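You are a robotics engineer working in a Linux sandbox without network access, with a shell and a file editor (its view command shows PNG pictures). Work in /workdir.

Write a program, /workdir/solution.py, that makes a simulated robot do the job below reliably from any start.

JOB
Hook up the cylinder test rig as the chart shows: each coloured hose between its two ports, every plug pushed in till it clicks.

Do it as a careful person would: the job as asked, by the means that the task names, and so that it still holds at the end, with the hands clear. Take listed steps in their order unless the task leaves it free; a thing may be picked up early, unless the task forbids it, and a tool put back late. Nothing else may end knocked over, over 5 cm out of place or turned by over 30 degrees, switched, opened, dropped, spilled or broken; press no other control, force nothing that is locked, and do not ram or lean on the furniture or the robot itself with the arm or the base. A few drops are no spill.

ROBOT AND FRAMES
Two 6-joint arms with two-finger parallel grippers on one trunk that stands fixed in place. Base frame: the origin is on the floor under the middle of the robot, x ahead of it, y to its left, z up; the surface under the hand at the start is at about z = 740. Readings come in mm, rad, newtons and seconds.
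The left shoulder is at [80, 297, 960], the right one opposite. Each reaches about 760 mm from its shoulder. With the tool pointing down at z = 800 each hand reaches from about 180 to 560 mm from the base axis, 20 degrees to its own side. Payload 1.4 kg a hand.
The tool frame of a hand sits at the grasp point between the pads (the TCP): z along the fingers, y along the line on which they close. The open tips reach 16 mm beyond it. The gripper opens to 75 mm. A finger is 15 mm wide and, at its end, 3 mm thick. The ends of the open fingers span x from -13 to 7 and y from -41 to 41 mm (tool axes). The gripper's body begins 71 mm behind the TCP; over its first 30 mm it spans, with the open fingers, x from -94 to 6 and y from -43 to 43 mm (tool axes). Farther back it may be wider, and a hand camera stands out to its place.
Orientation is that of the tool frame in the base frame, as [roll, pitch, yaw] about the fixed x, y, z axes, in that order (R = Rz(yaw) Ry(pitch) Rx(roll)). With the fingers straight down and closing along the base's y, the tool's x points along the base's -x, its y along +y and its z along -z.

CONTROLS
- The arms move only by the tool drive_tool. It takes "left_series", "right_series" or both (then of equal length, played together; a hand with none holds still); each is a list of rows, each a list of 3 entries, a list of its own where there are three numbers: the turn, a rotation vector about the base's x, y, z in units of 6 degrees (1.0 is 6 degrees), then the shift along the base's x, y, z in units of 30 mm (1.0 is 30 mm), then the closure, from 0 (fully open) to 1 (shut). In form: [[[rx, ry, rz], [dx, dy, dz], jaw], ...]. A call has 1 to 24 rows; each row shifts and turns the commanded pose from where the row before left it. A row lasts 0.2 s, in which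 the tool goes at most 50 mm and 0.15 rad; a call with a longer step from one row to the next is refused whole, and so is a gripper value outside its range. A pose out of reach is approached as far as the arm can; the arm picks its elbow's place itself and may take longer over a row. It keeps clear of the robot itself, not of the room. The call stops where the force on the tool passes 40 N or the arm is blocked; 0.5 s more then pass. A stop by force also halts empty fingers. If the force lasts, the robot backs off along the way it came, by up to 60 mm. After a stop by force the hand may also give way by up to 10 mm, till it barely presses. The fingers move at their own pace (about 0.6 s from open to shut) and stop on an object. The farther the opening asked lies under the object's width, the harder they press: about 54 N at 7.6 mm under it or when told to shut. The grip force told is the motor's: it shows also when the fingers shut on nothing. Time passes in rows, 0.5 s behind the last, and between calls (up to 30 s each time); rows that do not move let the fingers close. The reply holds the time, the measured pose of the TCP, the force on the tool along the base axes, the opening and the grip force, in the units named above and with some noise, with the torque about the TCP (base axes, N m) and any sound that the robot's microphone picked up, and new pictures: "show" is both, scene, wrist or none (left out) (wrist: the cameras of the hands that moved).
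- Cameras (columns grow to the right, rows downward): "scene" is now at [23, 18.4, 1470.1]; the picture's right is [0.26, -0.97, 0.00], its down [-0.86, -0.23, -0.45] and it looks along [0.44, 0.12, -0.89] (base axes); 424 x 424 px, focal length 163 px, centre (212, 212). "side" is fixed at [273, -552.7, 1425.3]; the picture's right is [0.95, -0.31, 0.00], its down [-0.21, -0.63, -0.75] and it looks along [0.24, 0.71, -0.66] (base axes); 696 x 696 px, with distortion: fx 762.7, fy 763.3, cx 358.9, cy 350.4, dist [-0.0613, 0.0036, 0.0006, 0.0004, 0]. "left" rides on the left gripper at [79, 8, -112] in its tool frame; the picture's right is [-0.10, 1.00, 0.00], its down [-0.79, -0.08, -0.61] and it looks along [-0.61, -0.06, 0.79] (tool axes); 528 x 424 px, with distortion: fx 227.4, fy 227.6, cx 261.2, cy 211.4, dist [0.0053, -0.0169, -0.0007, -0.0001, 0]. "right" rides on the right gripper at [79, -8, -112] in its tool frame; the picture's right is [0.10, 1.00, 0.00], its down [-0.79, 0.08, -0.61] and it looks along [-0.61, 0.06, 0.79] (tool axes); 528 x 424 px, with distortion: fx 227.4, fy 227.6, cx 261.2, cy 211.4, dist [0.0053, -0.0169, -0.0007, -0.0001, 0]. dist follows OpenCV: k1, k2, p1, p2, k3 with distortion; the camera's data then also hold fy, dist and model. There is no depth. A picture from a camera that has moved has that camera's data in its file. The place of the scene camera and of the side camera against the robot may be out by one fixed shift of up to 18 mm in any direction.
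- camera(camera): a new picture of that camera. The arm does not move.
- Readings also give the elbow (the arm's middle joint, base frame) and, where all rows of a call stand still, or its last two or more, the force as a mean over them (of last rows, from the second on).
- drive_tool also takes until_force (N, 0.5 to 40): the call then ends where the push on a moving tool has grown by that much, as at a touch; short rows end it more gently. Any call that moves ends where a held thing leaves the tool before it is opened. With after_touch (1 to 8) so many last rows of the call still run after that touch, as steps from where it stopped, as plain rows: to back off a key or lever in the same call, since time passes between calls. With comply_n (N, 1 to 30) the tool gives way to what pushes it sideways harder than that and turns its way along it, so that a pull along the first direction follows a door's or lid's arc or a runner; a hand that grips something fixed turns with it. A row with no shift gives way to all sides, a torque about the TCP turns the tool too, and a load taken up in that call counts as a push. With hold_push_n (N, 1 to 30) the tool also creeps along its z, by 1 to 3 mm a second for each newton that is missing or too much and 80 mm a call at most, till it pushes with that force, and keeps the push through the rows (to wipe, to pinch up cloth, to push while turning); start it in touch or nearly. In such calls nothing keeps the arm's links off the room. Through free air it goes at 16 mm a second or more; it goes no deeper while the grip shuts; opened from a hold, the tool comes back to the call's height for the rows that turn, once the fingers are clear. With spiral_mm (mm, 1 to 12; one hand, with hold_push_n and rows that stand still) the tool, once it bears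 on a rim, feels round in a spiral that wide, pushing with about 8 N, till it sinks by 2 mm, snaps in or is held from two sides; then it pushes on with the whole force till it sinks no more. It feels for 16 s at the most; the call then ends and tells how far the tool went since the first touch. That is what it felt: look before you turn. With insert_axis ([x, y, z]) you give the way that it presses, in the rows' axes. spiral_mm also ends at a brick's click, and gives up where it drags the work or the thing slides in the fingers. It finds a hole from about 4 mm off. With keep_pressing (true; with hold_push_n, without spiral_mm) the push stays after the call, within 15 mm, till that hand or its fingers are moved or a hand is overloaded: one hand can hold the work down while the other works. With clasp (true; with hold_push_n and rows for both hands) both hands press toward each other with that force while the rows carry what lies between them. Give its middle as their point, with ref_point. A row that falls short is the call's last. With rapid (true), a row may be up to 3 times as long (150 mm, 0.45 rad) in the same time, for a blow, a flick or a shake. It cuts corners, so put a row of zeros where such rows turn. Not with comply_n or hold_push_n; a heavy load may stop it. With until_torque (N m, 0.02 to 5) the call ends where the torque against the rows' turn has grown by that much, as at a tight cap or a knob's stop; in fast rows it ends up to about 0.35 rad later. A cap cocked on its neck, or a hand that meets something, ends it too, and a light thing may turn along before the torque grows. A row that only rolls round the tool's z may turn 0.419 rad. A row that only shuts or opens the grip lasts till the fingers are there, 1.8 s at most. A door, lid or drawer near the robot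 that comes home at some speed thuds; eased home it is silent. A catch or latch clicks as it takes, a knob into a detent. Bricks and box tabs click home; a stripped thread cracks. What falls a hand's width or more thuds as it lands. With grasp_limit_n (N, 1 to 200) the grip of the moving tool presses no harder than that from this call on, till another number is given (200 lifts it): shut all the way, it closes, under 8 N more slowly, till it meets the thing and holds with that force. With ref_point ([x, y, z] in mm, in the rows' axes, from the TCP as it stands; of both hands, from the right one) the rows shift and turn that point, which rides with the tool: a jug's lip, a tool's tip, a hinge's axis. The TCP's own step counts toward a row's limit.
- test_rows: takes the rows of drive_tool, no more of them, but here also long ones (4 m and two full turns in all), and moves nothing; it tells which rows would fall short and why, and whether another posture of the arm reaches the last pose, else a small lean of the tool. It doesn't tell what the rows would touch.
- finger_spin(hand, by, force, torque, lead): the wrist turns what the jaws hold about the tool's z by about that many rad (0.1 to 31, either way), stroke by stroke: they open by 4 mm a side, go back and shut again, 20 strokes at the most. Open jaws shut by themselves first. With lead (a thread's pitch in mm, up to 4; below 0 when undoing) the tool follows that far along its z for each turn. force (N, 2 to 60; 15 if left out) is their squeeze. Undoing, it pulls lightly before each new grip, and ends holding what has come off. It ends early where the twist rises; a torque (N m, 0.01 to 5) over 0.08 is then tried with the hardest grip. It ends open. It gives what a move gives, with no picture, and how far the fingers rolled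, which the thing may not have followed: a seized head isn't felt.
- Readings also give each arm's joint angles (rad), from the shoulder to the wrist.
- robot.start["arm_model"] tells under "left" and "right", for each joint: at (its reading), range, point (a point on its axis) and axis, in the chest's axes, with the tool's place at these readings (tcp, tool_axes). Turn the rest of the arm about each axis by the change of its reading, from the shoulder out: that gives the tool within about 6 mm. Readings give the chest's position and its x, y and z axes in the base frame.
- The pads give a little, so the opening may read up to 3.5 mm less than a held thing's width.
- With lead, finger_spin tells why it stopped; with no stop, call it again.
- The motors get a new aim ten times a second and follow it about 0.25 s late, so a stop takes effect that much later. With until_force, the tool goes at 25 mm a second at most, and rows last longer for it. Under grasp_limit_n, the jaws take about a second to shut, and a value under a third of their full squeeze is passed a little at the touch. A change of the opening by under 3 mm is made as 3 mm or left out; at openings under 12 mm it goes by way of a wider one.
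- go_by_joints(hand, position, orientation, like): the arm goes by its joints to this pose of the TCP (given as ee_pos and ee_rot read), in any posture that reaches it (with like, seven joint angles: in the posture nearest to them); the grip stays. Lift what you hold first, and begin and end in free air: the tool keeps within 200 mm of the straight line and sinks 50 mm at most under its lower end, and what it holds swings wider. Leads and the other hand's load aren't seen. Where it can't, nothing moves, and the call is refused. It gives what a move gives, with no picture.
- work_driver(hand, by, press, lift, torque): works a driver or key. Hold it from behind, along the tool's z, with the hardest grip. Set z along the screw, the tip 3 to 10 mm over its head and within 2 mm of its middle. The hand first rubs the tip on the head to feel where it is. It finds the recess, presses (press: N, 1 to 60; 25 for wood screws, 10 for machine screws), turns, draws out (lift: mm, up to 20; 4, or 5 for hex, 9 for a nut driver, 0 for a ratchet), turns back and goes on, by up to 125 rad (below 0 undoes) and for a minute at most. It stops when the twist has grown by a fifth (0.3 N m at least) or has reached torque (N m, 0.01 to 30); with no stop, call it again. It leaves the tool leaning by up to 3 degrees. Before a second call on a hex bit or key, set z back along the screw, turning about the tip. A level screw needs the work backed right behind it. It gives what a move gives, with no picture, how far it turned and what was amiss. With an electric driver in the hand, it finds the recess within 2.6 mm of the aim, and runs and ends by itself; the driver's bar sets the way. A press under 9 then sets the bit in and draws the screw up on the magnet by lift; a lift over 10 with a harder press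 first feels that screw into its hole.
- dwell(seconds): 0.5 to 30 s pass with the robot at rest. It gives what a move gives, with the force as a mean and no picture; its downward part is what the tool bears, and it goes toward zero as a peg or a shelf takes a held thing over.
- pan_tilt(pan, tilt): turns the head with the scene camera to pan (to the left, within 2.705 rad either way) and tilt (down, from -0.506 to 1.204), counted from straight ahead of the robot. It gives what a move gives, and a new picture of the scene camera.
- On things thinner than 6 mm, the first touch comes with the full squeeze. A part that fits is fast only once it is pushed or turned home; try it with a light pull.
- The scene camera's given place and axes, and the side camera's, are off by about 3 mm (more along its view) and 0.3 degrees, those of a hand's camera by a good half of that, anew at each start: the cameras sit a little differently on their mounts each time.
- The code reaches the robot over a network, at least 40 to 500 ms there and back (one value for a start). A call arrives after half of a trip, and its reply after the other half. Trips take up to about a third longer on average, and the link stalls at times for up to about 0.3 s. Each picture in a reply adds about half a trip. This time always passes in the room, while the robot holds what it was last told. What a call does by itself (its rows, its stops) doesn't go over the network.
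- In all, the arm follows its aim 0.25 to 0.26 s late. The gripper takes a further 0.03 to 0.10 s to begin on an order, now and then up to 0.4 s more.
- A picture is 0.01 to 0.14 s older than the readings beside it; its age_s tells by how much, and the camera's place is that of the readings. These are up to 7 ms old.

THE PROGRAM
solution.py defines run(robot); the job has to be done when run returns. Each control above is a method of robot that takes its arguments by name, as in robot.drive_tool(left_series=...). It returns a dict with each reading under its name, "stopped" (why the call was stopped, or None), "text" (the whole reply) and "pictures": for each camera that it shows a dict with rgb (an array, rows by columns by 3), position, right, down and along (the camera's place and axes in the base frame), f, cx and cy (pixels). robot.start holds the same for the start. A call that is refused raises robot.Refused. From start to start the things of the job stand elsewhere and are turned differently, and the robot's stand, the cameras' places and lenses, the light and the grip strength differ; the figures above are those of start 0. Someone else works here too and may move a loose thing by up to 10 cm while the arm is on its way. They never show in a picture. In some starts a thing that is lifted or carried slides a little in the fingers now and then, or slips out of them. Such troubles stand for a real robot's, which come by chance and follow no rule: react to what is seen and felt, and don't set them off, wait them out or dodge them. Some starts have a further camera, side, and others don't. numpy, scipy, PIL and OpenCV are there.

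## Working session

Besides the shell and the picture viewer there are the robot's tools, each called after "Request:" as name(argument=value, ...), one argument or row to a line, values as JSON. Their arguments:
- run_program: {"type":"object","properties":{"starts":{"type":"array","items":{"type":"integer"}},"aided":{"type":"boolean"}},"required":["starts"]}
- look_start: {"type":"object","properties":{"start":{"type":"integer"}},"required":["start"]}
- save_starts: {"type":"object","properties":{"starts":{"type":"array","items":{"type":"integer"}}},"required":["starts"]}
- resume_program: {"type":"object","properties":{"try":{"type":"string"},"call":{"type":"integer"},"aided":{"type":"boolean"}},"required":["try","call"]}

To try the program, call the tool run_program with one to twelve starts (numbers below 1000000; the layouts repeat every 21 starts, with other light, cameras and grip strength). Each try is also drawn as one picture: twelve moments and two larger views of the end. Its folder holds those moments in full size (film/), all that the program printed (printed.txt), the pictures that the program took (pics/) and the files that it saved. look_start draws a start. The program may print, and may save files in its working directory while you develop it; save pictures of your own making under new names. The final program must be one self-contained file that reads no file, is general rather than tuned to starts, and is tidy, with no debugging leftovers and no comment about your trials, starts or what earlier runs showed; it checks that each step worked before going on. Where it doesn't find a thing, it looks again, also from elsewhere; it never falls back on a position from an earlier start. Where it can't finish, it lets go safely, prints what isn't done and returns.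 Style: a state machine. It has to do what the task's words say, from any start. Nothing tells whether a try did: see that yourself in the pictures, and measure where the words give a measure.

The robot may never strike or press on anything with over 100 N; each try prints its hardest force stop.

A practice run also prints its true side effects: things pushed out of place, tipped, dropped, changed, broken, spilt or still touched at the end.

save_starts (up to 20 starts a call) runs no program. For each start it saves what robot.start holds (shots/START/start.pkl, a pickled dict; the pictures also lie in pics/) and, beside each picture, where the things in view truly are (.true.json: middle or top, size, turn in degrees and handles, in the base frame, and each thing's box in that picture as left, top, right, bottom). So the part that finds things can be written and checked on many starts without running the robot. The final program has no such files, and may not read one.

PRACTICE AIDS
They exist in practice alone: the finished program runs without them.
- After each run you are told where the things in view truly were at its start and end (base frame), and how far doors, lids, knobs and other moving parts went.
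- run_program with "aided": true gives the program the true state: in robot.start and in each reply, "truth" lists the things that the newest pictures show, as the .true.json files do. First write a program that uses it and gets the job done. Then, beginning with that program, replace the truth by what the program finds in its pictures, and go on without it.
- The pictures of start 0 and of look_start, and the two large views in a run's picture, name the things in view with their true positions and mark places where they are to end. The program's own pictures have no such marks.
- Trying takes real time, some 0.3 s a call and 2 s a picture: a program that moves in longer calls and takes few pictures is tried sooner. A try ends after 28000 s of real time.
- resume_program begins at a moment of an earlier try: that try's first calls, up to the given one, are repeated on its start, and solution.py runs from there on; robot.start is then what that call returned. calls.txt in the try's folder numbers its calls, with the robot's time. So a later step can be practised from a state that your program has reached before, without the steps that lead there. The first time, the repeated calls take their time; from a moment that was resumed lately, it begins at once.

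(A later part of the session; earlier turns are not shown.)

```bash
cd /workdir; cat src/p5_plan.py
```

```text
# ---------------------------------------------------------------- choosing where and how to grip

SOLIDS = np.vstack([BLOCKS, ROUND_PARTS, np.stack([PORT_ROW - [0, 9, 9], PORT_ROW + [-PORT_X, 9, 9]], 1),
                    [[[-200, -600, 0], [0, -338, 40]]]])    # the last: the things of the next work place
HOVER = 32.0


@dataclass
class Grasp:
    """A way to take a hose or a plug, and where to carry it."""
    arm: Arm
    hose: Hose
    spot: np.ndarray    # what is taken: x, y, z, yaw, tilt
    is_plug: bool
    askew: float        # the hand's yaw less the spot's
    pitch: float
    roll: float
    opening: float
    cost: float
    route: list = ()    # the spots that it is carried through, each with its height over them

    def pose_at(self, spot, askew, roll):
        """The hand's pose with a spot between the pads and the lower fingertip on the table."""
        yaw, sin, cos = spot[3] + askew, np.sin(self.pitch), np.cos(self.pitch)
        ahead = 16 * sin + (3.5 if self.is_plug else -1)
        depth = max(7 * sin + 13 * cos, 16 * cos - 5 * sin)
        middle = SLEEVE_RADIUS if self.is_plug else HOSE_RADIUS
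        above = depth + ((self.opening / 2 + 3) * abs(np.sin(roll)) - middle) / np.cos(roll)
        yaw = wrap(yaw + 0.6 * self.arm.side) - 0.6 * self.arm.side
        return raised(np.r_[np.r_[spot[:2], middle] - ahead * heading(yaw), yaw, self.pitch, roll], above)

    def pose(self, height=0):
        return raised(self.pose_at(self.spot, self.askew, self.roll), height)

    def approach(self):
        return np.array([self.pose(height) for height in (0, 15, HOVER, 70)])

    def carry(self):
        """The hand's poses along the route."""
        return [raised(self.pose_at(spot, self.askew, self.roll * max(1 - step / 5, 0)), height)
                for step, (spot, height) in enumerate(self.route)]

    def all_poses(self):
        """The hand's poses from above the things, along the route and up again."""
        low = [self.pose(), *self.carry()]
        return [*self.arm.overhead(low[0]), *self.approach(), *low[1:], *self.arm.overhead(low[-1])]


class Obstacles:
    """The rig and the hoses other than the one at hand."""

    def __init__(self, hoses, at_hand, mishaps):
        self.caution = 1 / max(mishaps, 1)    # the share of the usual margins that is kept
        others = [hose.balls() for hose in hoses if hose is not at_hand and hose.line is not None]
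        self.balls = np.vstack(others + [[[1000, 0, 0, 0]]])
        self.tree = cKDTree(self.balls[:, :3])
        self.loops = cKDTree(np.vstack([hose.line for hose in hoses if hose.seated == 2] + [[1000, 0, 0]]))

    def room(self, poses, opening):
        """The least room that the hand has at these poses: from things that are fixed, and from all hoses."""
        local = hand_points(opening)
        points = (poses[:, None, :3] + local @ tool_axes(poses).swapaxes(-1, -2)).reshape(-1, 3)
        solid = norm(np.maximum(np.maximum(SOLIDS[:, 0] - points[:, None], points[:, None] - SOLIDS[:, 1]), 0)).min(1)
        distance, nearest = self.tree.query(points)
        margins = np.tile(0.05 * (16 - local[:, 2]), len(poses))
        solid = np.minimum(solid - self.caution * margins, self.loops.query(points)[0] - 5 * self.caution)
        return solid.min(), (distance - self.balls[nearest, 3]).min()

    def come_between_fingers(self, grasp):
        """Whether another hose would be gripped as well."""
        at = grasp.pose()
        local = (self.balls[:, :3] - at[:3]) @ tool_axes(at)
        return (np.abs(local - [-5, 0, 3]) < [16, grasp.opening / 2 + 2, 16]).all(1).any()

    def best(self, grasps, limit):
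        """The cheapest feasible grasp, counting in its want of room, or None if all cost more than the limit."""
        best, feasible = None, []
        for arm, opening in {(grasp.arm, grasp.opening) for grasp in grasps}:
            alike = [grasp for grasp in grasps if (grasp.arm, grasp.opening) == (arm, opening) and grasp.cost < limit]
            if alike:
                poses = np.array([grasp.all_poses() for grasp in alike])
                reached = arm.reaches(poses.reshape(-1, 6), opening).reshape(len(alike), -1).all(1)
                feasible += [grasp for grasp, ok in zip(alike, reached) if ok]
        for grasp in sorted(feasible, key=lambda g: g.cost):
            if grasp.cost >= limit:
                break
            solid, hoses = self.room(np.array([*grasp.approach(), *grasp.carry()]), grasp.opening)
            grasp.cost += 3 * max(5 - solid, 0) + 4 * max(5 - hoses, 0) + 30 * (hoses < 0)
            if solid > 1.5 * self.caution and grasp.cost < limit and not self.come_between_fingers(grasp):
                best, limit = grasp, grasp.cost
        return best


def port_pose(arm, pitch, port):
    """The pose of a hand that has put a plug into this port, leaning as little as its reach allows, or None."""
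    for roll in np.array([0, 6, 12, 18, 24]) * -arm.side:
        at = raised(np.r_[PORTS[port] - [SLEEVE_HALF + 16 * np.sin(pitch) + 3.5, 0, 0], 0, pitch, roll * DEG], 8)
        around = np.array([at + [12, -8 * arm.side, 0, 0, 0, 0], at - [40, 0, 0, 0, 0, 0], raised(at, 60)])
        if arm.reaches(around).all():
            return at
    return None


def plug_grasps(arm, hose, plug):
    """Ways to take a hose's next plug from this place so that it can be put into its port."""
    pitches = [pitch for pitch in (33, 39, 45) if port_pose(arm, pitch * DEG, hose.ports[hose.seated]) is not None]
    if plug[0] < EDGE_X - 50:
        return []
    return [Grasp(arm, hose, plug, True, askew * DEG, pitch * DEG, roll * DEG, opening,
                  0.5 * abs(roll) + 0.4 * (pitch - 33) + 0.8 * (28 - opening) + abs(askew))
            for pitch, roll, opening, askew
            in product(pitches, (0, -7, 7, -14, 14, -21, 21), (28, 24, 21), (0, -8, 8, -15, 15))
            if opening > 20 + 0.4 * abs(askew)]


def hose_grasps(arms, hose, cost, route, is_plug):
    """Ways to take a hose at the first spot of a route."""
    pitch, openings = (30, (28, 21)) if is_plug else (17, (22, 14))
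    return [Grasp(arm, hose, route[0][0], is_plug, flip * DEG, pitch * DEG, roll * DEG, opening,
                  cost + 0.7 * abs(roll) + 0.5 * (openings[0] - opening) + 2 * (arm.side != hose.side), route)
            for arm, flip, roll, opening in product(arms, (0, 180), (0, -7, 7, -14, 14, -20, 20), openings)]


# ---------------------------------------------------------------- choosing where a hose is to lie

DRAG_HEIGHT, DRAG_STEPS = 32.0, 8
FROM_END = (0, 55, 75, 100, 130, 160, 200)    # where a hose may be taken: 0 is its plug
WORK_Y = (-305.0, 340.0)
EDGE_X = -250.0    # nothing is laid nearer to the table's edge


def trailing(start, end, far):
    """The ways from the hand to the far end of a hose, while the hand takes it from start to end."""
    length, ways = np.abs(far - start), []
    for share in np.linspace(0, 1, DRAG_STEPS):
        hand = start + share * (end - start)
        ways.append(unit(far - hand))
        far = hand + length * ways[-1]
    return np.array(np.broadcast_arrays(*ways))


def route_along(spot, places, turns, turn_back=0.0):
    """The spots through which a spot is carried, each with the height over them; at the last it is set down."""
    spots = [np.array([place.real, place.imag, spot[2], spot[3] + by, 0]) for place, by in zip(places, turns)]
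    return [(spot, DRAG_HEIGHT) for spot in spots] + [(spots[-1], 5), (spots[-1] - [0, 0, 0, turn_back, 0], 4)]


def under_loops(hoses):
    """Places all over the part of the table that lies under these hoses once they are plugged."""
    places = [np.array([1000j])]
    for hose in hoses:
        middle = flat(hose.seat(0) + hose.seat(1)) / 2
        places += [middle + share * (flat(hose.loop())[::7] - middle) for share in (0.5, 1)]
    return np.concatenate(places)


def is_caught(hose, hoses):
    """Whether the free end of a half plugged hose lies in or under the loop of another."""
    return hose.seated == 1 and apart(flat(hose.line[-45:]), under_loops([h for h in hoses if h.seated == 2])) < 10


def crowding(place, way, tracks):
    zone = place[..., None] + way[..., None] * np.array([20, 0, -25])
    return sum(ramp(apart(zone, track), 42, 20) for track in tracks)


def awkwardness(arm, place, way, tracks, loops):
    """How hard it would be to take plugs at these places that point these ways: 0 if easy, from 1 on impossible."""
    hand, reached = place - 12 * way, 0
    for back, more in ((0, 0), (14, 8 * DEG)):
        yaw = wrap(np.angle(way) + 0.6 * arm.side) - 0.6 * arm.side
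        poses = np.broadcast_arrays(hand.real - back, hand.imag, 15, yaw + more * np.sign(yaw), 33 * DEG, 0)
        reached = reached + arm.reaches(np.stack(poses, -1).reshape(-1, 6)).reshape(np.shape(place)) / 2
    zone = place[..., None] + way[..., None] * np.array([15, -20, -55])
    return (1 - reached + ramp(place.real, -60, -35) + ramp(place.real, EDGE_X - 10, EDGE_X - 50)
            + crowding(place, way, tracks) + ramp(apart(zone, loops), 55, 25))


class Outlook:
    """What stands in the way of plugging the hoses that are left, in their order, and which drag would help most."""
    WEIGHTS = (1.0, 0.35, 0.3, 0.25)

    def __init__(self, arms, hoses, left, at_hand):
        self.arms, self.left, self.at_hand = arms, left, at_hand    # at_hand: whether the next plug can be taken
        self.plugged = [hose for hose in hoses if hose.seated == 2]
        self.tracks = {hose: hose.track() for hose in left}
        self.present = self.total(self.tracks, None)

    def trouble(self, hose, tracks, dragged):
        """For one hose, when those before it are plugged and those after it lie along these tracks."""
        rank, arm, track = self.left.index(hose), self.arms[hose.side], tracks[hose]
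        later, loops = self.left[rank + 1:], under_loops(self.plugged + self.left[:rank])
        others, first, second = [tracks[other] for other in later], track[..., 1], track[..., -2]
        places, ways = hose.landing(hose.slants()[:, None])
        swung = awkwardness(arm, places, ways, others, loops).min(0)
        if hose.seated:
            as_it_lies = awkwardness(arm, second, unit(track[..., -1] - second), others, loops)
            if hose is dragged:
                return 1.5 * as_it_lies + np.abs(second - places[0]) / 900
            crossed = sum(ramp(apart(track[14:24], other), 35, 10) for other in others)
            return 0.7 + np.minimum(as_it_lies, swung) + 0.3 * as_it_lies + 0.4 * crossed
        taking = awkwardness(arm, first, unit(track[..., 0] - first), others, loops)
        if rank == 0 and hose is not dragged:
            taking = 0 if self.at_hand else 1 + taking
        if rank > 0:    # a plug is hard to get out once a loop lies over it; more so if the hose has no free spot
            spots = track[..., 1::4]
            covered = ramp(apart(spots[..., None], loops), 50, 25)
            taking = taking + 2.5 * covered[..., 0] + 4 * np.maximum(covered, ramp(spots.real, -45, -25)).min(-1)
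        seat = flat(hose.seat())
        place, way = hose.landing(np.minimum(hose.slant_of(trailing(first, seat, second)[-1]), hose.sliding_slant))
        swept = second[..., None] + np.linspace(0, 1, 9) * (place - second)[..., None]
        total = taking + np.minimum(awkwardness(arm, place, way, others, loops), 0.5 + swung)
        for other in later:
            on_top = not hose.covers(other) if other is dragged else other.covers(hose)
            total = total + 0.8 * on_top * ramp(apart(track, tracks[other]), 28, 12)
            total = total + 0.7 * ramp(apart(swept, tracks[other]), 25, 12)
        return total + (np.abs(first - (seat - 50 + 65j * hose.side)) + np.abs(second - places[2])) / 900

    def total(self, tracks, dragged):
        return sum(weight * self.trouble(hose, tracks, dragged) for weight, hose in zip(self.WEIGHTS, self.left))

    def drags(self, hose):
        """Ways to drag a loose hose by a spot near one of its ends: each with its cost, its route, and if by a plug."""
        track, loops, drags = self.tracks[hose], under_loops(self.plugged), []
        edge = max(EDGE_X, PLATFORM[1, 0] + 45 - self.arms[hose.side].fit[6])
        grid = (np.arange(-55, edge, -18)[:, None] + 1j * np.arange(*WORK_Y, 20)).ravel()
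        grid = grid[apart(grid[:, None], loops) > 35]
        for end, from_end in product((0, -1), FROM_END):
            if from_end > 0.55 * hose.length:
                continue
            spot = spot_on(hose.line[::1 + 2 * end], (from_end + 18) // 3) if from_end else hose.plugs[end]
            grip, far = flat(spot), flat(hose.plugs[~end])
            targets = grid[(np.abs(grid - grip) > 28) & (np.abs(grid - grip) < 230)]
            turns = trailing(grip, targets, far) / unit(far - grip)
            tracks = targets[:, None] + turns[-1][:, None] * (track - grip)
            ends, ends_now = tracks[:, [1, -2]], track[[1, -2]]
            kept = ((ends.real > np.minimum(edge, ends_now.real - 5)) & (ends.real < np.maximum(-40, ends_now.real + 3))
                    & (ends.imag > np.minimum(WORK_Y[0], ends_now.imag - 5))
                    & (ends.imag < np.maximum(WORK_Y[1], ends_now.imag + 5))).all(1)
            kept &= apart(np.linspace(grip, targets, DRAG_STEPS)[1:].T, loops) > 28
            if not kept.any():
                continue
            targets, turns = targets[kept], turns[:, kept]
            costs = 40 * (self.total({**self.tracks, hose: tracks[kept]}, hose) - self.present)
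            costs += np.abs(targets - grip) / 50 + 8 * (from_end / 130) ** 2
            costs += sum(14 * ramp(gaps(spot, other.line), 260, 120) for other in self.left if other.covers(hose))
            for _ in range(3):
                best = costs.argmin()
                route = route_along(spot, np.linspace(grip, targets[best], DRAG_STEPS), np.angle(turns[:, best]))
                drags.append((costs[best], hose, route, from_end == 0))
                costs[np.abs(targets - targets[best]) < 30] = np.inf
        return drags

    def swings(self, hose, drawn):
        """Ways to lay the free end of a half plugged hose at another slant, after drawing it back by so much."""
        steps = np.linspace(0, 1, DRAG_STEPS)
        back = drawn * np.exp(1j * hose.plugs[1][3]) * np.interp(steps, (0, 0.3, 0.7, 1), (0, 1, 1, 0))
        shares = ramp(steps, 0.003 * drawn, 1 - 0.003 * drawn)
        slants = hose.slants()
        places, ways = hose.landing(slants)
        tracks = places[:, None] + ways[:, None] * np.array([-150, -100, -50, 0, TIP])
        costs = 40 * (self.total({**self.tracks, hose: tracks}, hose) - self.present)
        costs += 30 * ramp(np.abs(places - flat(hose.plugs[1])), 20, 5)
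        seat, present, swings = flat(hose.seat()), hose.slant_of(flat(hose.plugs[1][:3] - hose.seat())), []
        for best, from_end in product(np.argsort(costs)[:3], FROM_END):
            spot = spot_on(hose.line, len(hose.line) - (from_end + 18) // 3) if from_end else hose.plugs[1]
            arch = hose.arch(slants[best])
            end = spot_on(arch, len(arch) - 1 - from_end // 3)

            # The free end lags behind: the hand turns too far, and back once the end lies on the table.
            extra = hose.side * min(from_end / 4.5, 32) * DEG * (1 if slants[best] > present else -0.5)
            places = seat + (flat(spot) - seat) * ((flat(end) - seat) / (flat(spot) - seat)) ** shares - back
            route = route_along(spot, places, shares * (wrap(end[3] - spot[3]) + extra), extra)
            swings.append((costs[best] + 5 * (from_end / 130) ** 2, hose, route, from_end == 0))
        return swings
```

```bash
cd /workdir; cat src/p6_job.py
```

```text
# ---------------------------------------------------------------- handling hoses and plugs

# Where to try around a port's middle (Y, Z) when the plug does not go in.
SEARCH = [(0, 0), (0, -2), (0, 2), (2, 0), (-2, 0), (0, 0), (0, -4), (0, 4)]
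FEELING = (5, 10, 14)                   # newtons that take a plug up to the latch
PUSHING = np.arange(15.5, 30, 1.5)      # and over it, while it is rocked a little: yaw, pitch, roll
ROCKING = np.array([(1, 0, 0), (0, -1, 0), (-1, 0, 0), (0, 1, 0)]) * 2.5 * DEG
GIVE = 0.3                              # mm for each newton: how far the arm bends beyond what its readings show


def take(grasp, obstacles):
    """Looks once more at what is to be taken, and takes it."""
    arm, colour = grasp.arm, grasp.hose.colour
    say('TAKE', arm.name, colour, 'plug' if grasp.is_plug else 'hose', deg(grasp.pose()), grasp.opening, 'askew %.0f cost %.0f' % (grasp.askew / DEG, grasp.cost), np.array(obstacles.room(grasp.approach(), grasp.opening)))  # dev
    arm.opening = grasp.opening
    arm.travel(grasp.pose(HOVER))
    view = arm.look()
    found = find_plug(view, colour, grasp.spot, 21) if grasp.is_plug else find_hose(view, colour, grasp.spot)
    if found is None or norm(found[:2] - grasp.spot[:2]) > 19:
        raise Failed(f'the {colour} hose is not where it was')
    say('   found', deg(found - grasp.spot), 'drift', view.drift)  # dev

    # This view is too flat to tell well how far ahead the thing lies.
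    shift, ahead = (found[:3] - view.drift - grasp.spot[:3]) * [1, 1, 0], heading(found[3])
    grasp.spot = np.r_[grasp.spot[:3] + shift - 0.65 * (shift @ ahead) * ahead, found[3], 0]
    approach = grasp.approach()
    if obstacles.room(approach, grasp.opening)[0] <= 0 or not arm.reaches(approach, grasp.opening, -2).all():
        raise Failed(f'no room to take the {colour} hose')
    arm.move(grasp.pose(20))
    arm.settle(1.5)
    unloaded = np.clip(arm.force[2], -1, 2)
    arm.move(grasp.pose(6), step=15)
    arm.settle(1.5)
    arm.touch_table(unloaded, 4 if grasp.is_plug else 4.5 + 20 * abs(np.sin(grasp.roll)))
    if grasp.is_plug and arm.pose()[2] > grasp.pose()[2] + 5:
        raise Failed(f'something lies in the way of taking the {colour} plug')
    arm.set_opening(0)
    say('   grip', arm.width, 'dz %.1f' % (arm.pose()[2] - grasp.pose()[2]), 'F', arm.force)  # dev
    if not holds(grasp):
        raise Failed(f'missed the {colour} hose')


def holds(grasp):
    return 10.5 < grasp.arm.width < 16.5 if grasp.is_plug else 1.5 < grasp.arm.width < 6.8


def let_go(arm):
    arm.set_opening(NARROW)
    arm.move(*arm.overhead(arm.goal), step=25)


class HeldPlug:
    """A plug in the fingers."""

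    def __init__(self, grasp):
        self.grasp, self.arm, self.colour = grasp, grasp.arm, grasp.hose.colour
        self.snaps_before, self.relief = self.arm.snaps, np.zeros(3)
        self.rims = []    # the depths at which the tip stood on the port's rim
        taken = np.r_[self.arm.pose()[:2], grasp.pose()[2:]]    # the table sets the height better than the readings
        self.middle = tool_axes(taken).T @ (np.r_[grasp.spot[:2], SLEEVE_RADIUS] - taken[:3]) * [1, 0, 1]
        self.axis, _, self.up = tool_axes(pose(0, 0, 0, 0, grasp.pitch / DEG))
        self.tip = self.middle + TIP * self.axis
        say('   in hand', tool_axes(pose(0, 0, 0, 0, grasp.pitch / DEG)) @ self.middle)  # dev

    @property
    def snapped(self):
        return self.arm.snaps > self.snaps_before

    def tip_place(self):
        tcp, axes, _ = self.arm.tool()
        return tcp + axes @ self.tip

    def hand_for(self, tip, angles):
        return np.r_[tip - tool_axes(np.r_[tip, angles]) @ self.tip, angles]

    def sight(self):
        """Finds the tip by a picture that shows the sleeve and the rig together; gives the line of sight to it."""
        view = self.arm.look()
        axis, up = view.tool @ self.axis, view.tool @ self.up
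        certainty = np.diag(np.array([6.0, 6.0, 6.0, 0.02, 0.02]) ** -2)
        certainty[:3, :3] += np.outer(up - 0.7 * axis, up - 0.7 * axis) / 0.1 ** 2    # the picture tells no distance
        guess = np.r_[view.tcp + view.tool @ self.middle, yaw_of(axis), np.arcsin(axis[2])]
        plug, quality = fit_plug(view, self.colour, guess, certainty, (8, 5, 3, 2, 2))
        say('   held', deg(plug), 'moved', deg(plug - guess), 'quality %.2f' % quality, 'drift', view.drift)  # dev
        self.arm.reply['view']['held'] = (self.colour, plug)  # dev
        if quality < 0.25:
            raise Failed(f'the {self.colour} plug is not seen in the fingers')
        tcp, axes, _ = self.arm.tool()
        self.middle = view.tool.T @ (plug[:3] - view.tcp)
        tip = plug[:3] + TIP * plug_axes(plug)[:, 0]
        self.tip = axes.T @ (tip - tcp)
        return (tip - view.place) / (tip - view.place)[0]

    def depth(self):
        return self.tip_place()[0] - PORT_X + GIVE * self.arm.force[0]

    def press(self, aim, force, angles, rows=2):
        """Pushes along the port's axis, and gives way to what the port presses sideways."""
        arm = self.arm
        self.relief = (self.relief + 0.5 * arm.force * [0, 1, 1]) * (force > FEELING[0])
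        hand, tip = self.hand_for(np.r_[PORT_X + self.depth() + np.sign(force), aim[1:]], angles), self.tip_place()
        arm.press(hand, tip, self.relief + [force, 0, 0], rows)
        say('   press', force, 'depth %.1f' % self.depth(), 'tip', self.tip_place() - aim, deg(arm.pose())[3:], 'F', arm.force, 'rel', self.relief[1:], *[l for l in arm.reply['text'].split('\n') if 'heard' in l])  # dev
        if force > FEELING[-1] and self.tip_place()[0] < tip[0] - 1 and -arm.force[0] < 0.4 * force:
            say('  SHORT gave way')  # dev
            arm.start_over()
            raise Failed(f'the {arm.name} arm gave way')

    def enter(self, aim, angles):
        """Leads the tip into the hole along the line of sight, so that a misjudged distance does no harm."""
        arm = self.arm
        arm.move(self.hand_for(aim - [11, 0, -2], angles), step=10)
        sight = self.sight()
        for depth in (-7, -4.5, -2, 0, 2, 4):
            arm.steer(aim + depth * sight, self.tip)
            if depth > -4 and self.tip_place()[0] < aim[0] + depth - 1.3:
                break
        arm.start_over()
        say('   aim', 'tip', self.tip_place() - aim, sight)  # dev

    def push_home(self, aim, angles, forces):
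        """Pushes harder and harder till it snaps; tells whether the tip went into the hole at all."""
        entered = True
        with suppress(Failed):
            for force in FEELING:
                self.press(aim, force, self.arm.goal[3:] if force == FEELING[0] else angles)
            for step, force in enumerate(forces):
                astray = norm((self.tip_place() - aim)[1:]) > 11
                if astray or step >= 2 and self.depth() < min(self.rims, default=-2) + 3.5:
                    entered = False
                    self.rims.append(self.depth())
                if self.snapped or not entered:
                    break
                self.press(aim, force, angles + ROCKING[step % 4] * [-self.arm.side, 1, 1])
        with suppress(Failed):
            self.press(aim, 0, angles, 5)
        return entered or self.snapped

    def gap(self, port):
        """How far the sleeve stands off the nut of its port, by a picture; endless if it is not seen there."""
        view, seat = self.arm.look(), PORTS[port] - [SLEEVE_HALF, 0, 0]
        certainty = np.diag(np.array([6.0, 0.8, 0.4, 0.02, 0.02]) ** -2)
        fits = [fit_plug(view, self.colour, np.r_[seat - [off, 0, 0], 0, 0], certainty) for off in (0, 5, 10)]
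        plug, quality = max(fits, key=lambda fit: fit[1])
        say('   gap', port, '%.1f' % (seat - plug[:3])[0], plug[1:3] - seat[1:], 'q %.2f' % quality, 'all', np.array([[seat[0] - p[0], 10 * q] for p, q in fits]).ravel(), 'drift', view.drift, 'depth %.1f' % self.depth(), self.snapped)  # dev
        self.arm.reply['view']['held'] = (self.colour, plug)  # dev
        return seat[0] - plug[0] if quality > 0.22 else np.inf

    def take_again(self, port, gap, angles):
        """Grips afresh a plug that sticks in its port, which lines it up; gives the place of its tip."""
        arm, tip = self.arm, PORTS[port] + [TIP - SLEEVE_HALF - gap, 0, 0]
        arm.set_opening(NARROW)
        self.middle = (16 * np.sin(self.grasp.pitch) + 5.5) * self.axis - 5 * self.up
        self.tip = self.middle + TIP * self.axis
        arm.move(self.hand_for(tip, angles), step=6)
        arm.steer(tip, self.tip)
        arm.set_opening(0)
        arm.start_over()
        say('   regrip', arm.width, self.tip_place() - tip, 'F', arm.force)  # dev
        if not holds(self.grasp):
            raise Failed(f'the {self.colour} plug has come out of port {port}')
        return self.tip_place()

    def latch(self, port, angles):
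        """Tells whether a plug that went into its port is home; one that has not snapped is pushed again."""
        seen = []
        while not self.snapped:
            seen.append(self.gap(port))
            if seen[-1] > 10:
                return False
            if len(seen) == 3:
                return np.median(seen) < 2.5    # a snap may go unheard
            with suppress(Failed):
                self.push_home(self.take_again(port, max(seen[-1], 4), angles), angles, PUSHING + 3)
        return True

    def plug_into(self, port, angles):
        entries = 0
        for y, z in SEARCH:
            say('   try', port, y, z)  # dev
            aim = PORTS[port] + [0, y, z]
            self.enter(aim, angles)
            if self.push_home(aim, angles, PUSHING) or not holds(self.grasp):
                if self.latch(port, angles):
                    return
                entries += 1
            if entries == 3 or not holds(self.grasp):
                break
        raise Failed(f'the {self.colour} plug does not go into port {port}')


# ---------------------------------------------------------------- the job

PATIENCE = 22    # steps after which a hose is put off till another is done


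class Job:
    """The state machine: each state does its step and gives the next state."""

    def __init__(self, robot):
        self.arms = {arm.side: arm for arm in (Arm(robot, 'left'), Arm(robot, 'right'))}
        self.hoses, self.hose, self.grasp = chart(), None, None
        self.mishaps = 0    # since the last step that worked
        self.dragged = []   # the hoses, since the last plug went in

    def calibrate(self):
        for side, arm in self.arms.items():
            self.arms[-side].park()
            for y, x, pitch in ((60, -150, 42), (0, -110, 45), (130, -130, 38), (-40, -90, 40)):
                arm.travel(pose(x, side * y, TRAVEL_Z, 0, pitch))
                try:
                    arm.look()
                    break
                except Failed:
                    continue
            else:
                raise Failed('the rig is not found')
            arm.goal = arm.pose()
            for x, y, z, yaw, pitch, roll in ((-120, -30, 110, 25, 25, 0), (-110, 150, 80, 50, 30, 0),
                                              (-90, 60, 80, 0, 33, -15), (-130, 120, 80, -85, 25, 0)):
                there = pose(x, side * y, z, side * yaw, pitch, side * roll)
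                if arm.reaches(there):
                    arm.move(there)
                    arm.look()
        return self.survey

    def survey(self):
        """Looks at the table from above with both hands; after a failure, from somewhat other places."""
        views = []
        for side, arm in sorted(self.arms.items(), key=lambda item: item[0] * item[1].goal[1]):
            x, y = np.random.uniform([-15, -20], [20, 50]) if self.mishaps else (0, 0)
            places = np.array([pose(x - 205, side * (y + out), z, 0, pitch)
                               for pitch in (5, 12) for z in (190, 170) for out in (150, 190)])
            arm.opening = NARROW
            arm.travel(places[arm.reaches(places).argmax()])
            views.append(arm.look())
        for hose in self.hoses:
            if hose.seated < 2:
                hose.locate(views)
                say('  ', hose.colour, hose.seated, *([] if hose.line is None else (3 * len(hose.line), deg(hose.plugs[0])[[0, 1, 3]], deg(hose.plugs[1])[[0, 1, 3]])))  # dev
        LOG[-1]['survey'] = [(h.colour, h.seated, h.line, h.plugs) for h in self.hoses]  # dev
        return self.choose

    def choose(self):
        """Picks the hose to work on, and the next thing to do for it."""
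        left = [hose for hose in self.hoses if hose.seated < 2 and hose.steps < PATIENCE]
        if not left:
            return self.finish
        if left[0] is not self.hose:
            self.mishaps, self.dragged = 0, []
        hose = self.hose = left[0]
        hose.steps += 1
        if not hose.found():
            raise Failed(f'the {hose.colour} hose is not found')
        say('CHOOSE', hose.colour, hose.seated, 'slant %.0f dist %.0f' % (hose.slant_of(flat(hose.plugs[1][:3] - hose.seat())) / DEG, norm((hose.plugs[1][:3] - hose.seat())[:2])))  # dev
        left = [other for other in left if other.found()]
        plug = None
        if self.mishaps % 3 < 2:    # else it has failed twice where it lies
            plug = self.best(plug_grasps(self.arms[hose.side], hose, hose.plugs[hose.seated]))
        caught = is_caught(hose, self.hoses)
        if plug and (hose.seated and not caught or len(self.dragged) >= 6):
            self.grasp = plug
        elif len(self.dragged) >= 10:
            self.grasp, self.dragged = None, self.dragged[4:]
        else:
            self.grasp = self.plan_drag(left, plug is not None and not caught) or plug
        if not self.grasp:
            raise Failed(f'no way to take the {hose.colour} hose')
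        say('   plan', 'plug' if self.grasp is plug else 'move', self.grasp.hose.colour, deg(self.grasp.spot)[[0, 1, 3]], [deg(s)[[0, 1, 3]] for s, _ in self.grasp.route[-1:]], 'cost %.0f' % self.grasp.cost)  # dev
        return self.plug if self.grasp is plug else self.drag

    def best(self, grasps, limit=45):
        """The best of these grasps of one hose; the more has failed, the more the choice is varied."""
        if not grasps:
            return None
        for grasp in grasps:
            grasp.cost += np.random.uniform(-4, 4) * self.mishaps
        return Obstacles(self.hoses, grasps[0].hose, self.mishaps).best(grasps, limit + 6 * self.mishaps)

    def plan_drag(self, left, at_hand):
        """The drag of a hose that helps most; one that helps little only if the next plug can't be taken."""
        outlook, best, limit = Outlook(self.arms, self.hoses, left, at_hand), None, -14 if at_hand else 40
        drags = []
        for hose in left:
            # An end that stays caught after a plain swing is drawn out of the loop first.
            drawn = min(60 * self.dragged.count(hose), 100) * is_caught(hose, self.hoses)
            drags += outlook.swings(hose, drawn) if hose.seated else outlook.drags(hose)
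        say('   outlook', at_hand, ['%s %.1f' % (h.colour[0], outlook.trouble(h, outlook.tracks, None)[0]) for h in left])  # dev
        for cost, hose, route, is_plug in sorted(drags, key=lambda drag: drag[0]):
            cost += 5 * self.dragged.count(hose)
            if cost < limit:
                grasp = self.best(hose_grasps(self.arms.values(), hose, cost, route, is_plug), limit)
                if grasp and grasp.cost < limit:
                    best, limit = grasp, grasp.cost
        return best

    def take(self):
        self.arms[-self.grasp.arm.side].park()
        take(self.grasp, Obstacles(self.hoses, self.grasp.hose, self.mishaps))

    def drag(self):
        """Drags a hose along the planned route."""
        grasp, arm = self.grasp, self.grasp.arm
        self.take()
        self.dragged.append(grasp.hose)
        above = max(arm.pose()[2] - grasp.pose()[2], 0)
        way = [raised(hand_pose, above) for hand_pose in grasp.carry()]
        arm.move(raised(arm.goal, 12), *way[:DRAG_STEPS], step=20)
        if not holds(grasp):
            raise Failed(f'the {grasp.hose.colour} hose slipped')
        arm.move(*way[DRAG_STEPS:], step=12)
        let_go(arm)
        self.mishaps = 0
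        return self.survey

    def plug(self):
        """Takes the hose's next plug, brings it before its port over the other hoses, and pushes it home."""
        hose, grasp = self.hose, self.grasp
        arm, port = grasp.arm, hose.ports[hose.seated]
        self.take()
        held, angles = HeldPlug(grasp), port_pose(arm, grasp.pitch, port)[3:]
        rise = np.clip(norm(grasp.spot[:3] - PORTS[port]) / 2 - 40, 0, 36)
        before = held.hand_for(PORTS[port] - [13, 0, -3], angles)
        lifted, over = raised(arm.goal, 33 + rise), before + [-rise / 2, 0, rise + 4, 0, 0, 0]
        over[3] += 0.25 * (lifted[3] - over[3]) * (1 - hose.seated)    # turned late, it pushes the free end out less
        halfway = (lifted + over) / 2 + [0, -25 * hose.side * hose.seated, 0, 0, 0, 0]
        way = [raised(arm.goal, 3), lifted, halfway, over, before]
        arm.move(*way, step=12)
        if not holds(grasp):
            raise Failed(f'the {hose.colour} plug slipped')
        try:
            held.plug_into(port, angles)
        except Failed:
            if not hose.seated:    # the free end has slid outward, and must not be pushed off the table
                spot = np.r_[PORTS[port] + [-48, 72 * hose.side, 0], hose.side * hose.slant, 0]
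                way = [raised(grasp.pose_at(spot, 0, 0), height) for height in (7, 45)] + [before]
            arm.move(*way[::-1], step=15)
            raise
        hose.seated += 1
        if hose.seated == 2:
            hose.line = hose.loop()
            for other in self.hoses:
                other.steps = 0
        let_go(arm)
        self.mishaps, self.dragged = 0, []
        return self.survey

    def recover(self):
        """Lets go of whatever is held, and starts afresh with a look."""
        self.mishaps += 1
        for arm in self.arms.values():
            if arm.opening == 0:
                let_go(arm)
        if self.hose is None:
            return self.calibrate if self.mishaps <= 3 else self.finish
        return self.survey if self.mishaps <= 2 * PATIENCE else self.finish

    def finish(self):
        for arm in self.arms.values():
            with suppress(Failed):
                arm.park()
        for hose in self.hoses:
            for port in hose.ports[hose.seated:]:
                print(f'Not done: the {hose.colour} hose is not plugged into port {port}.')
        return None


def run(robot):
    return dev_run(robot)  # dev
    job = Job(robot)
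    state = job.calibrate
    while state:
        try:
            state = state()
        except (Failed, ValueError, IndexError) as failure:    # the last two: a picture that makes no sense
            print(f'Step "{state.__name__}" failed: {failure}')
            state = job.recover
```

```bash
cd /workdir; cat src/p3_hoses.py; cat src/p7_dev.py; cat src/build.py
```

```text
# ---------------------------------------------------------------- hoses and plugs in the pictures

HOSE_RADIUS, SLEEVE_RADIUS, SLEEVE_HALF, TIP = 3.0, 7.5, 11.0, 25.0    # TIP: from the middle of the sleeve
SEATED_X = PORT_X - SLEEVE_HALF
TAPE_Y = (320.0, -308.0)    # the yellow lines that bound the work place
CELL = 2.0
TABLE = np.stack(np.meshgrid(np.arange(-370, 5, CELL), np.arange(-430, 430, CELL), [3.5], indexing='ij'), -1)[:, :, 0]


def colour_maps(rgb):
    """For each hose colour, how much each pixel looks like it; the wood of the table sets the white balance."""
    level = np.log(cv2.GaussianBlur(rgb, (0, 0), 0.6) + 4)
    rg, gb = level[..., 0] - level[..., 1], level[..., 1] - level[..., 2]
    wood = (rg > 0.03) & (rg < 0.4) & (gb > 0.2) & (gb < 0.6) & (rgb[..., 0] > 80)
    if wood.sum() > 5000:
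        rg = rg + np.float32(np.clip(0.23 - np.median(rg[wood]), -0.1, 0.2))
        gb = gb + np.float32(np.clip(0.40 - np.median(gb[wood]), -0.15, 0.15))
    lit = ramp(rgb.max(2), 12, 24)
    return {'red': lit * ramp(rg, 0.5, 0.8) * ramp(gb, 0.9, 0.7),
            'yellow': lit * ramp(rg, -0.1, 0.0) * ramp(gb, 0.58, 0.85) * ramp(rg - 0.12 * gb, 0.27, 0.19),
            'green': lit * ramp(rg, 0.05, -0.3) * ramp(gb, 0.22, 0.35),
            'blue': lit * ramp(gb, 0.1, -0.2) * ramp(gb - 0.7 * rg, -0.07, -0.15)}


def top_view(views, colour, surface):
    """A colour map of a surface as from above, each place taken mostly from the view that shows it best."""
    weights = [view.shows(surface) * (300 / norm(surface - view.place)) ** 12 for view in views]
    seen = sum(weight * sample(view.colours[colour], view.pixels(surface)) for weight, view in zip(weights, views))
    is_tape = (np.abs(surface[..., 1:2] - TAPE_Y).min(-1) < 13) & (colour == 'yellow')
    return np.float32(seen / (sum(weights) + 1e-9) * ~is_tape)


def trace(colour_map, surface):
    """The longest line of colour in a top view, bridging short gaps, or None."""
    colour = cv2.GaussianBlur(colour_map, (0, 0), 1.0)
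    cost = (1 + 0.3 * ramp(colour, 1.0, 0.4) + 6 * ramp(colour, 0.3, 0.1)).ravel()
    cells, places = np.arange(colour.size).reshape(colour.shape), TABLE.reshape(-1, 3)
    inner = cells[2:-2, 2:-2].ravel()
    steps = [a * cells.shape[1] + b for a, b in ((0, 1), (1, 0), (1, 1), (1, -1), (1, 2), (2, 1), (1, -2), (2, -1))]
    starts, ends = np.tile(inner, len(steps)), np.concatenate([inner + step for step in steps])
    graph = coo_matrix((norm(places[starts] - places[ends]) * (cost[starts] + cost[ends]) / 2, (starts, ends)),
                       (colour.size, colour.size)).tocsr()
    end = ((colour > 0.3) * cv2.GaussianBlur(np.minimum(colour, 0.5), (0, 0), 20)).argmax()
    for _ in range(2):
        way, previous = dijkstra(graph, directed=False, indices=end, return_predecessors=True)
        end = (5 * norm(places - places[end]) - way).argmax()
    path = [end]
    while previous[path[-1]] >= 0:
        path.append(previous[path[-1]])
    return resample(surface.reshape(-1, 3)[path], 3.0) if len(path) > 25 else None


def spot_on(line, index, reach=4):
    """The point of a line with its direction there: x, y, z, yaw, tilt."""
    near = line[max(index - reach, 0):index + reach + 1]
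    return np.r_[near.mean(0), yaw_of(near[-1] - near[0]), 0]


def plug_at_end(line):
    """The middle of the sleeve at the last end of a line, and the way its plug points."""
    yaw = yaw_of(line[-11:].mean(0) - line[-20:-12].mean(0))
    return np.r_[line[-11:].mean(0)[:2] - 2 * heading(yaw)[:2], SLEEVE_RADIUS, yaw, 0]


def find_hose(view, colour, spot):
    """The place of the hose beside this spot, or None."""
    shifts, turns = (a.ravel() for a in np.meshgrid(np.arange(-20, 20.1, 0.5), np.arange(-32, 33, 4) * DEG))
    middles, yaws = spot[:3] + shifts[:, None] * heading(spot[3] + np.pi / 2), spot[3] + turns
    points = (middles[:, None, None] + np.arange(-15, 16, 3)[:, None, None] * heading(yaws)[:, None, None]
              + np.arange(-4, 4.1)[:, None] * heading(yaws + np.pi / 2)[:, None, None])
    scores = sample(view.colours[colour], view.pixels(points)).mean(1) @ [0.4, 0.7, 0.9, 1, 1, 1, 0.9, 0.7, 0.4] / 7
    best = (scores - (shifts / 60) ** 2).argmax()
    return np.r_[middles[best], yaws[best], 0] if scores[best] > 0.35 else None


def plug_axes(plug):
    return Rotation.from_euler('ZY', [plug[3], -plug[4]]).as_matrix()


def plug_scores(view, colour, middles, yaws):
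    """How well level plugs at these places, pointing these ways, explain the picture."""
    ahead, sight = heading(yaws), middles - view.place
    aside, facing = np.cross(ahead, sight), np.abs((ahead * sight).sum(1))
    cap, aside = SLEEVE_RADIUS * facing / norm(aside), aside / norm(aside)[:, None]

    def share(along, across, past_cap, prior=0.0):
        along = np.array(along) + past_cap * np.sign(along) * cap[:, None]
        pixels = view.pixels(middles[:, None] + along[..., None] * ahead[:, None]
                             + np.array(across)[:, None] * aside[:, None])
        free = sample(view.free, pixels)
        return ((sample(view.colours[colour], pixels) * free).sum(1) + prior) / (free.sum(1) + 0.5 + prior)

    return (0.8 * share([-8, -8, -8, 0, 0, 0, 8, 8, 8], [-5, 0, 5] * 3, 0) + 0.2 * share([-8, 8], [0, 0], 0.7)
            - 0.7 * share([-9, 0, 9] * 2, [-10.5] * 3 + [10.5] * 3, 0)
            - 0.5 * share([15, 15, 15, 21, 27], [-5, 0, 5, 0, 0], 1, 0.3)
            - 0.5 * share([-15, -15, -22, -22], [-7, 7, -7.5, 7.5], 0.7)
            + 0.4 * share([-26, -31, -36, -42], [0] * 4, 0, 0.3))


def find_plug(view, colour, plug, within):
    """The plug that lies on the table near this one, or None."""
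    for reach, swing, count in ((within, 40 * DEG, int(within / 1.5) + 1), (3, 10 * DEG, 5)):
        shifts = np.linspace(-reach, reach, count)
        tried = plug[:4] + np.stack(np.meshgrid(shifts, shifts, 0, np.linspace(-swing, swing, 9)), -1).reshape(-1, 4)
        scores = plug_scores(view, colour, tried[:, :3], tried[:, 3])
        plug = np.r_[tried[scores.argmax()], 0]
    plug, quality = fit_plug(view, colour, plug, np.diag(np.array([8, 8, 1.0, 0.2, 0.03]) ** -2))
    say('   plug', colour, deg(plug), 'score %.2f quality %.2f' % (scores.max(), quality))  # dev
    return plug if scores.max() > 0.6 and quality > 0.3 else None


def sleeve_outline(view, plug, count=64):
    """Points on the outline of a sleeve in the plug's own frame, their pixels and the outward normals there."""
    rims = np.vstack([np.c_[np.full(36, end), SLEEVE_RADIUS * circle(36)] for end in (-SLEEVE_HALF, SLEEVE_HALF)])
    pixels = view.pixels(plug[:3] + rims @ plug_axes(plug).T)
    hull = cv2.convexHull(pixels.astype(np.float32), returnPoints=False).ravel()
    ring = np.c_[rims, pixels][np.r_[hull, hull[0]]]
    run = np.r_[0, np.cumsum(norm(np.diff(ring[:, 3:], axis=0)))]
    marks = (np.arange(count) + 0.5) * run[-1] / count
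    before, at, after = (np.stack([np.interp((marks + shift) % run[-1], run, column) for column in ring.T], 1)
                         for shift in (-0.5, 0, 0.5))
    normals = (after - before)[:, [4, 3]] * [1, -1]
    normals *= np.sign(((at[:, 3:] - at[:, 3:].mean(0)) * normals).sum()) / norm(normals)[:, None]
    return at[:, :3], at[:, 3:], normals


def find_sleeve_edges(view, colour, plug, reach):
    """Outline points of a sleeve, the pixels at which its colour ends, and the normals there."""
    points, pixels, normals = sleeve_outline(view, plug)
    steps = np.arange(-reach - 2, reach + 2.01, 0.5)
    across = pixels[:, None] + steps[:, None] * normals[:, None]
    profile, coloured = sample(view.soft, across), sample(view.colours[colour], across)
    contrast, fall, steps = norm(profile[:, 6:-2] - profile[:, 2:-6]), coloured[:, :-8] - coloured[:, 8:], steps[4:-4]
    best = (contrast * np.clip(fall, 0, 0.6) * np.exp(-0.5 * (steps / reach) ** 2)).argmax(1)
    rows = np.arange(len(points))
    for _ in range(2):
        best = np.clip(best, 1, len(steps) - 2)
        best = best + np.argmax([contrast[rows, best + k] for k in (-1, 0, 1)], 0) - 1
    best = np.clip(best, 1, len(steps) - 2)
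    found = pixels + (steps[best] + 0.5 * peak_offset(contrast, best))[:, None] * normals
    good = (fall[rows, best] > 0.35) & (contrast[rows, best] > 0.1)
    return points[good], found[good], normals[good]


def fit_plug(view, colour, guess, certainty, reaches=(4, 3, 2, 2)):
    """Moves a plug till its sleeve fits the picture; also gives the share of its outline that does."""
    plug = guess.copy()
    for reach in reaches:
        points, pixels, normals = find_sleeve_edges(view, colour, plug, reach)

        def misses(tried):
            return ((view.pixels(tried[:3] + points @ plug_axes(tried).T) - pixels) * normals).sum(1)

        for _ in range(3):
            miss = misses(plug)
            slope = np.stack([(misses(plug + step) - miss) / 0.01 for step in 0.01 * np.eye(5)], 1)
            weights = 1 / (1 + (miss / (0.4 * reach)) ** 2) ** 2
            plug = plug - np.linalg.solve(slope.T @ (slope * weights[:, None]) + certainty,
                                          slope.T @ (weights * miss) + certainty @ (plug - guess))
    return plug, weights.sum() / 64


@dataclass(eq=False)
class Hose:
    """One hose of the chart, and what is known of it."""
    colour: str
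    ports: tuple                # in the order in which they are plugged
    side: int                   # of the arm that plugs it: 1 left, -1 right
    length: float               # between the middles of its sleeves
    slant: float                # from straight out of its first port: friction still holds its free end there
    sliding_slant: float        # the same while that end slides, as it does when the first plug is put in
    line: np.ndarray = None     # from its first plug to its second
    hidden: np.ndarray = None   # the points of its line on which something lies
    plugs: list = None
    seated: int = 0
    steps: int = 0              # spent on it since the last hose was done

    def seat(self, which=0):
        """The middle of the sleeve of a plug that is home."""
        return np.array([SEATED_X, PORT_Y[self.ports[which]], PORT_Z])

    def locate(self, views):
        """Finds the hose and its plugs in pictures from above; from a port, it slopes down to the table."""
        slope = (1 + np.cos(np.pi * ramp(norm((TABLE - self.seat())[..., :2]), 0, 260))) / 2
        surface = TABLE + self.seated * slope[..., None] * (PORT_Z - TABLE[0, 0, 2]) * UP
        colour_map = top_view(views, self.colour, surface)
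        line = self.line = trace(colour_map, surface)
        if line is None:
            return
        if np.diff(norm(line[[0, -1]] - self.seat()) if self.seated else -self.side * line[[0, -1], 1]) < 0:
            line = line[::-1]
        self.hidden = line[sample(colour_map, (line - TABLE[0, 0])[:, [1, 0]] / CELL) < 0.3]
        if self.seated:
            line = resample(np.vstack([self.seat(), line[norm(line - self.seat()).argmin() + 8:]]), 3.0)

        def fitted_at_end(toward):
            rough = plug_at_end(toward)
            nearest = max(views, key=lambda view: view.shows(rough[:3]) / norm(rough[:3] - view.place))
            return find_plug(nearest, self.colour, rough, 12)

        plugs = [np.r_[self.seat(), 0, 0] if self.seated else fitted_at_end(line[::-1]), fitted_at_end(line)]
        missing = self.length + 17 * (2 - self.seated) - 3.0 * len(line)
        if missing > 15 * (2 - self.seated):    # the robot's platform or a loop hides one end
            end = 1 if self.seated else min((0, 1), key=lambda k: (plugs[k] is not None, line[-k, 0]))
            toward = line[::2 * end - 1]
            beyond = toward[-1] + missing * heading(spot_on(toward, len(toward) - 9, 8)[3])
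            line, plugs[end] = resample(np.vstack([toward, beyond]), 3.0)[::2 * end - 1], None
        self.line = line
        self.plugs = [plug_at_end(line[::2 * end - 1]) if plug is None else plug for end, plug in enumerate(plugs)]

    def found(self):
        return self.line is not None and 3.0 * len(self.line) < self.length + 90

    def covers(self, other):
        return other is not self and len(other.hidden) > 0 and gaps(other.hidden, self.line).min() < 4

    def track(self):
        """Its places on the table: the first plug's tip and sleeve, the hose, the second plug's sleeve and tip."""
        first, second = (flat(plug) + np.exp(1j * plug[3]) * np.array([TIP, 0]) for plug in self.plugs)
        return np.r_[first, flat(self.line[np.linspace(12, len(self.line) - 13, 26).astype(int)]), second[::-1]]

    def slant_of(self, way):
        return np.angle(-way) * self.side

    def slants(self):
        """The slants at which its free end may be laid."""
        return self.slant + np.arange(0, -22, -3) * DEG

    def landing(self, slant):
        """Where its second plug lies, and the way it points, when the first is home and it is bent to this slant."""
        way = -np.exp(1j * self.side * slant)
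        return flat(self.seat()) + (self.length * (1 - slant ** 2 / 10) - 5) * way, -np.exp(1.55j * self.side * slant)

    def arch(self, slant):
        """Its line from its first port to its second plug at this slant: a beam that is bent at its end."""
        run = np.arange(0, self.length, 3.0)
        bend = 1.6 * slant * (1 - ramp(run, self.length, 20) ** 2)
        line = self.seat() - 3.0 * np.cumsum(heading(self.side * bend), 0)
        line[:, 2] = HOSE_RADIUS + (PORT_Z - HOSE_RADIUS) * (1 + np.cos(np.pi * ramp(run, 0, 220))) / 2
        return line

    def loop(self):
        """Its line when both plugs are home."""
        pace = 2 * np.sqrt(self.length ** 2 - norm(self.seat(0) - self.seat(1)) ** 2) - 30
        return curve(self.seat(0), [-pace, 0, -40], self.seat(1), [pace, 0, 40])

    def balls(self):
        """Points along the hose with its radius there, which is more where it is not known well."""
        if self.seated == 2:
            return np.c_[self.line, 8 + 12 * ramp(self.line[:, 0], -50, -140)]
        inner = self.line[9 * (1 - self.seated):-9]
        balls = [np.c_[inner, HOSE_RADIUS + 7 * ramp(inner[:, 2], 4, 15)]]
        for plug in self.plugs:
            along = np.arange(-18, 23, 2.5)
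            radii = np.where(np.abs(along) < 7, SLEEVE_RADIUS, np.where(np.abs(along) < 10, 6, HOSE_RADIUS))
            balls.append(np.c_[plug[:3] + along[:, None] * heading(plug[3]), radii])
        return np.vstack(balls)


def chart():
    """The hoses as the chart shows them, in the order in which they are plugged."""
    return [Hose('green', ('1', 'B'), -1, 308, 47 * DEG, 34 * DEG),
            Hose('yellow', ('OUT', 'P'), 1, 308, 47 * DEG, 34 * DEG),
            Hose('blue', ('2', 'A'), -1, 438, 70 * DEG, 66 * DEG),
            Hose('red', ('AIR', 'IN'), 1, 308, 47 * DEG, 34 * DEG)]



RESUMES = {}  # dev
SCRIPT = None  # dev
UNTIL = lambda job, n: n > 1100  # dev
class Counted:  # dev
    def __init__(self, robot): self.r, self.start, self.Refused, self.n = robot, robot.start, robot.Refused, 0  # dev
    def __getattr__(self, k):  # dev
        def f(**a):  # dev
            self.n += 1  # dev
            r = getattr(self.r, k)(**a); r['n'] = self.n; return r  # dev
        return f  # dev
    def __reduce__(self): return (int, (0,))  # dev
def dumps(o):  # dev
    import io; f = io.BytesIO(); p = pickle.Pickler(f)  # dev
    p.persistent_id = lambda x: x.__name__ if isinstance(x, type) and x.__module__ == Job.__module__ else None  # dev
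    p.dump(o); return f.getvalue()  # dev
def loads(b):  # dev
    import io  # dev
    class U(pickle.Unpickler):  # dev
        def persistent_load(self, n): return globals()[n]  # dev
    return U(io.BytesIO(b)).load()  # dev
Arm.__getstate__ = lambda self: {k: v for k, v in self.__dict__.items() if k != 'reply'}  # dev
def peek(arm):  # dev
    r = arm.robot.camera(camera='side' if 'side' in arm.robot.start['pictures'] else 'scene')  # dev
    return r.get('truth')  # dev
def dev_run(robot):  # dev
    import time, traceback  # dev
    robot = Counted(robot)  # dev
    RESUME = min(RESUMES.items(), key=lambda kv: abs(kv[0] - robot.start['time_s']))[1] if robot.start['time_s'] > 1 else None  # dev
    if RESUME:  # dev
        st = pickle.load(open('/workdir/runs/%s/states.pkl' % RESUME[0], 'rb')); robot.start = st['start']; robot.n = RESUME[1]  # dev
        name, job = loads(st[RESUME[1]]); state = getattr(job, name)  # dev
        for a in job.arms.values(): a.robot = robot; a.snaps = 0  # dev
    else:  # dev
        job = Job(robot); state = job.calibrate  # dev
    states = {'start': robot.start}  # dev
    try:  # dev
        if SCRIPT: state = SCRIPT(job)  # dev
        while state:  # dev
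            say('STATE', state.__name__, 'call', robot.n, 'cpu %.0f' % time.process_time(), 't %.0f' % (LOG[-1]['time_s'] if LOG else 0), time.strftime('%H:%M:%S'))  # dev
            states[robot.n] = dumps((state.__name__, job))  # dev
            if UNTIL(job, robot.n): break  # dev
            try: state = state()  # dev
            except Failed as failure: say('FAILED', failure); state = job.recover  # dev
        peek(job.arms[1])  # dev
    finally:  # dev
        for r in LOG: r.pop('pictures', None)  # dev
        pickle.dump([robot.start] + LOG, open('log.pkl', 'wb')); pickle.dump(states, open('states.pkl', 'wb'))  # dev

#!/usr/bin/env python3
"""build.py [extra files]: dev build into ../solution.py and lib.py; build.py final: stripped build"""
import sys,glob,re,os
os.chdir(os.path.dirname(os.path.abspath(__file__)))
src=''.join(open(f).read() for f in sorted(glob.glob('p[0-9]_*.py')))
open('lib.py','w').write(src)
if sys.argv[1:]==['final']:
    src=''.join(l for l in src.splitlines(True) if not l.rstrip().endswith('# dev'))
    src=re.sub(r'\n{4,}','\n\n\n',src).rstrip()+'\n'
else: src+=''.join(open(f).read() for f in sys.argv[1:])
open('../solution.py','w').write(src)
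```

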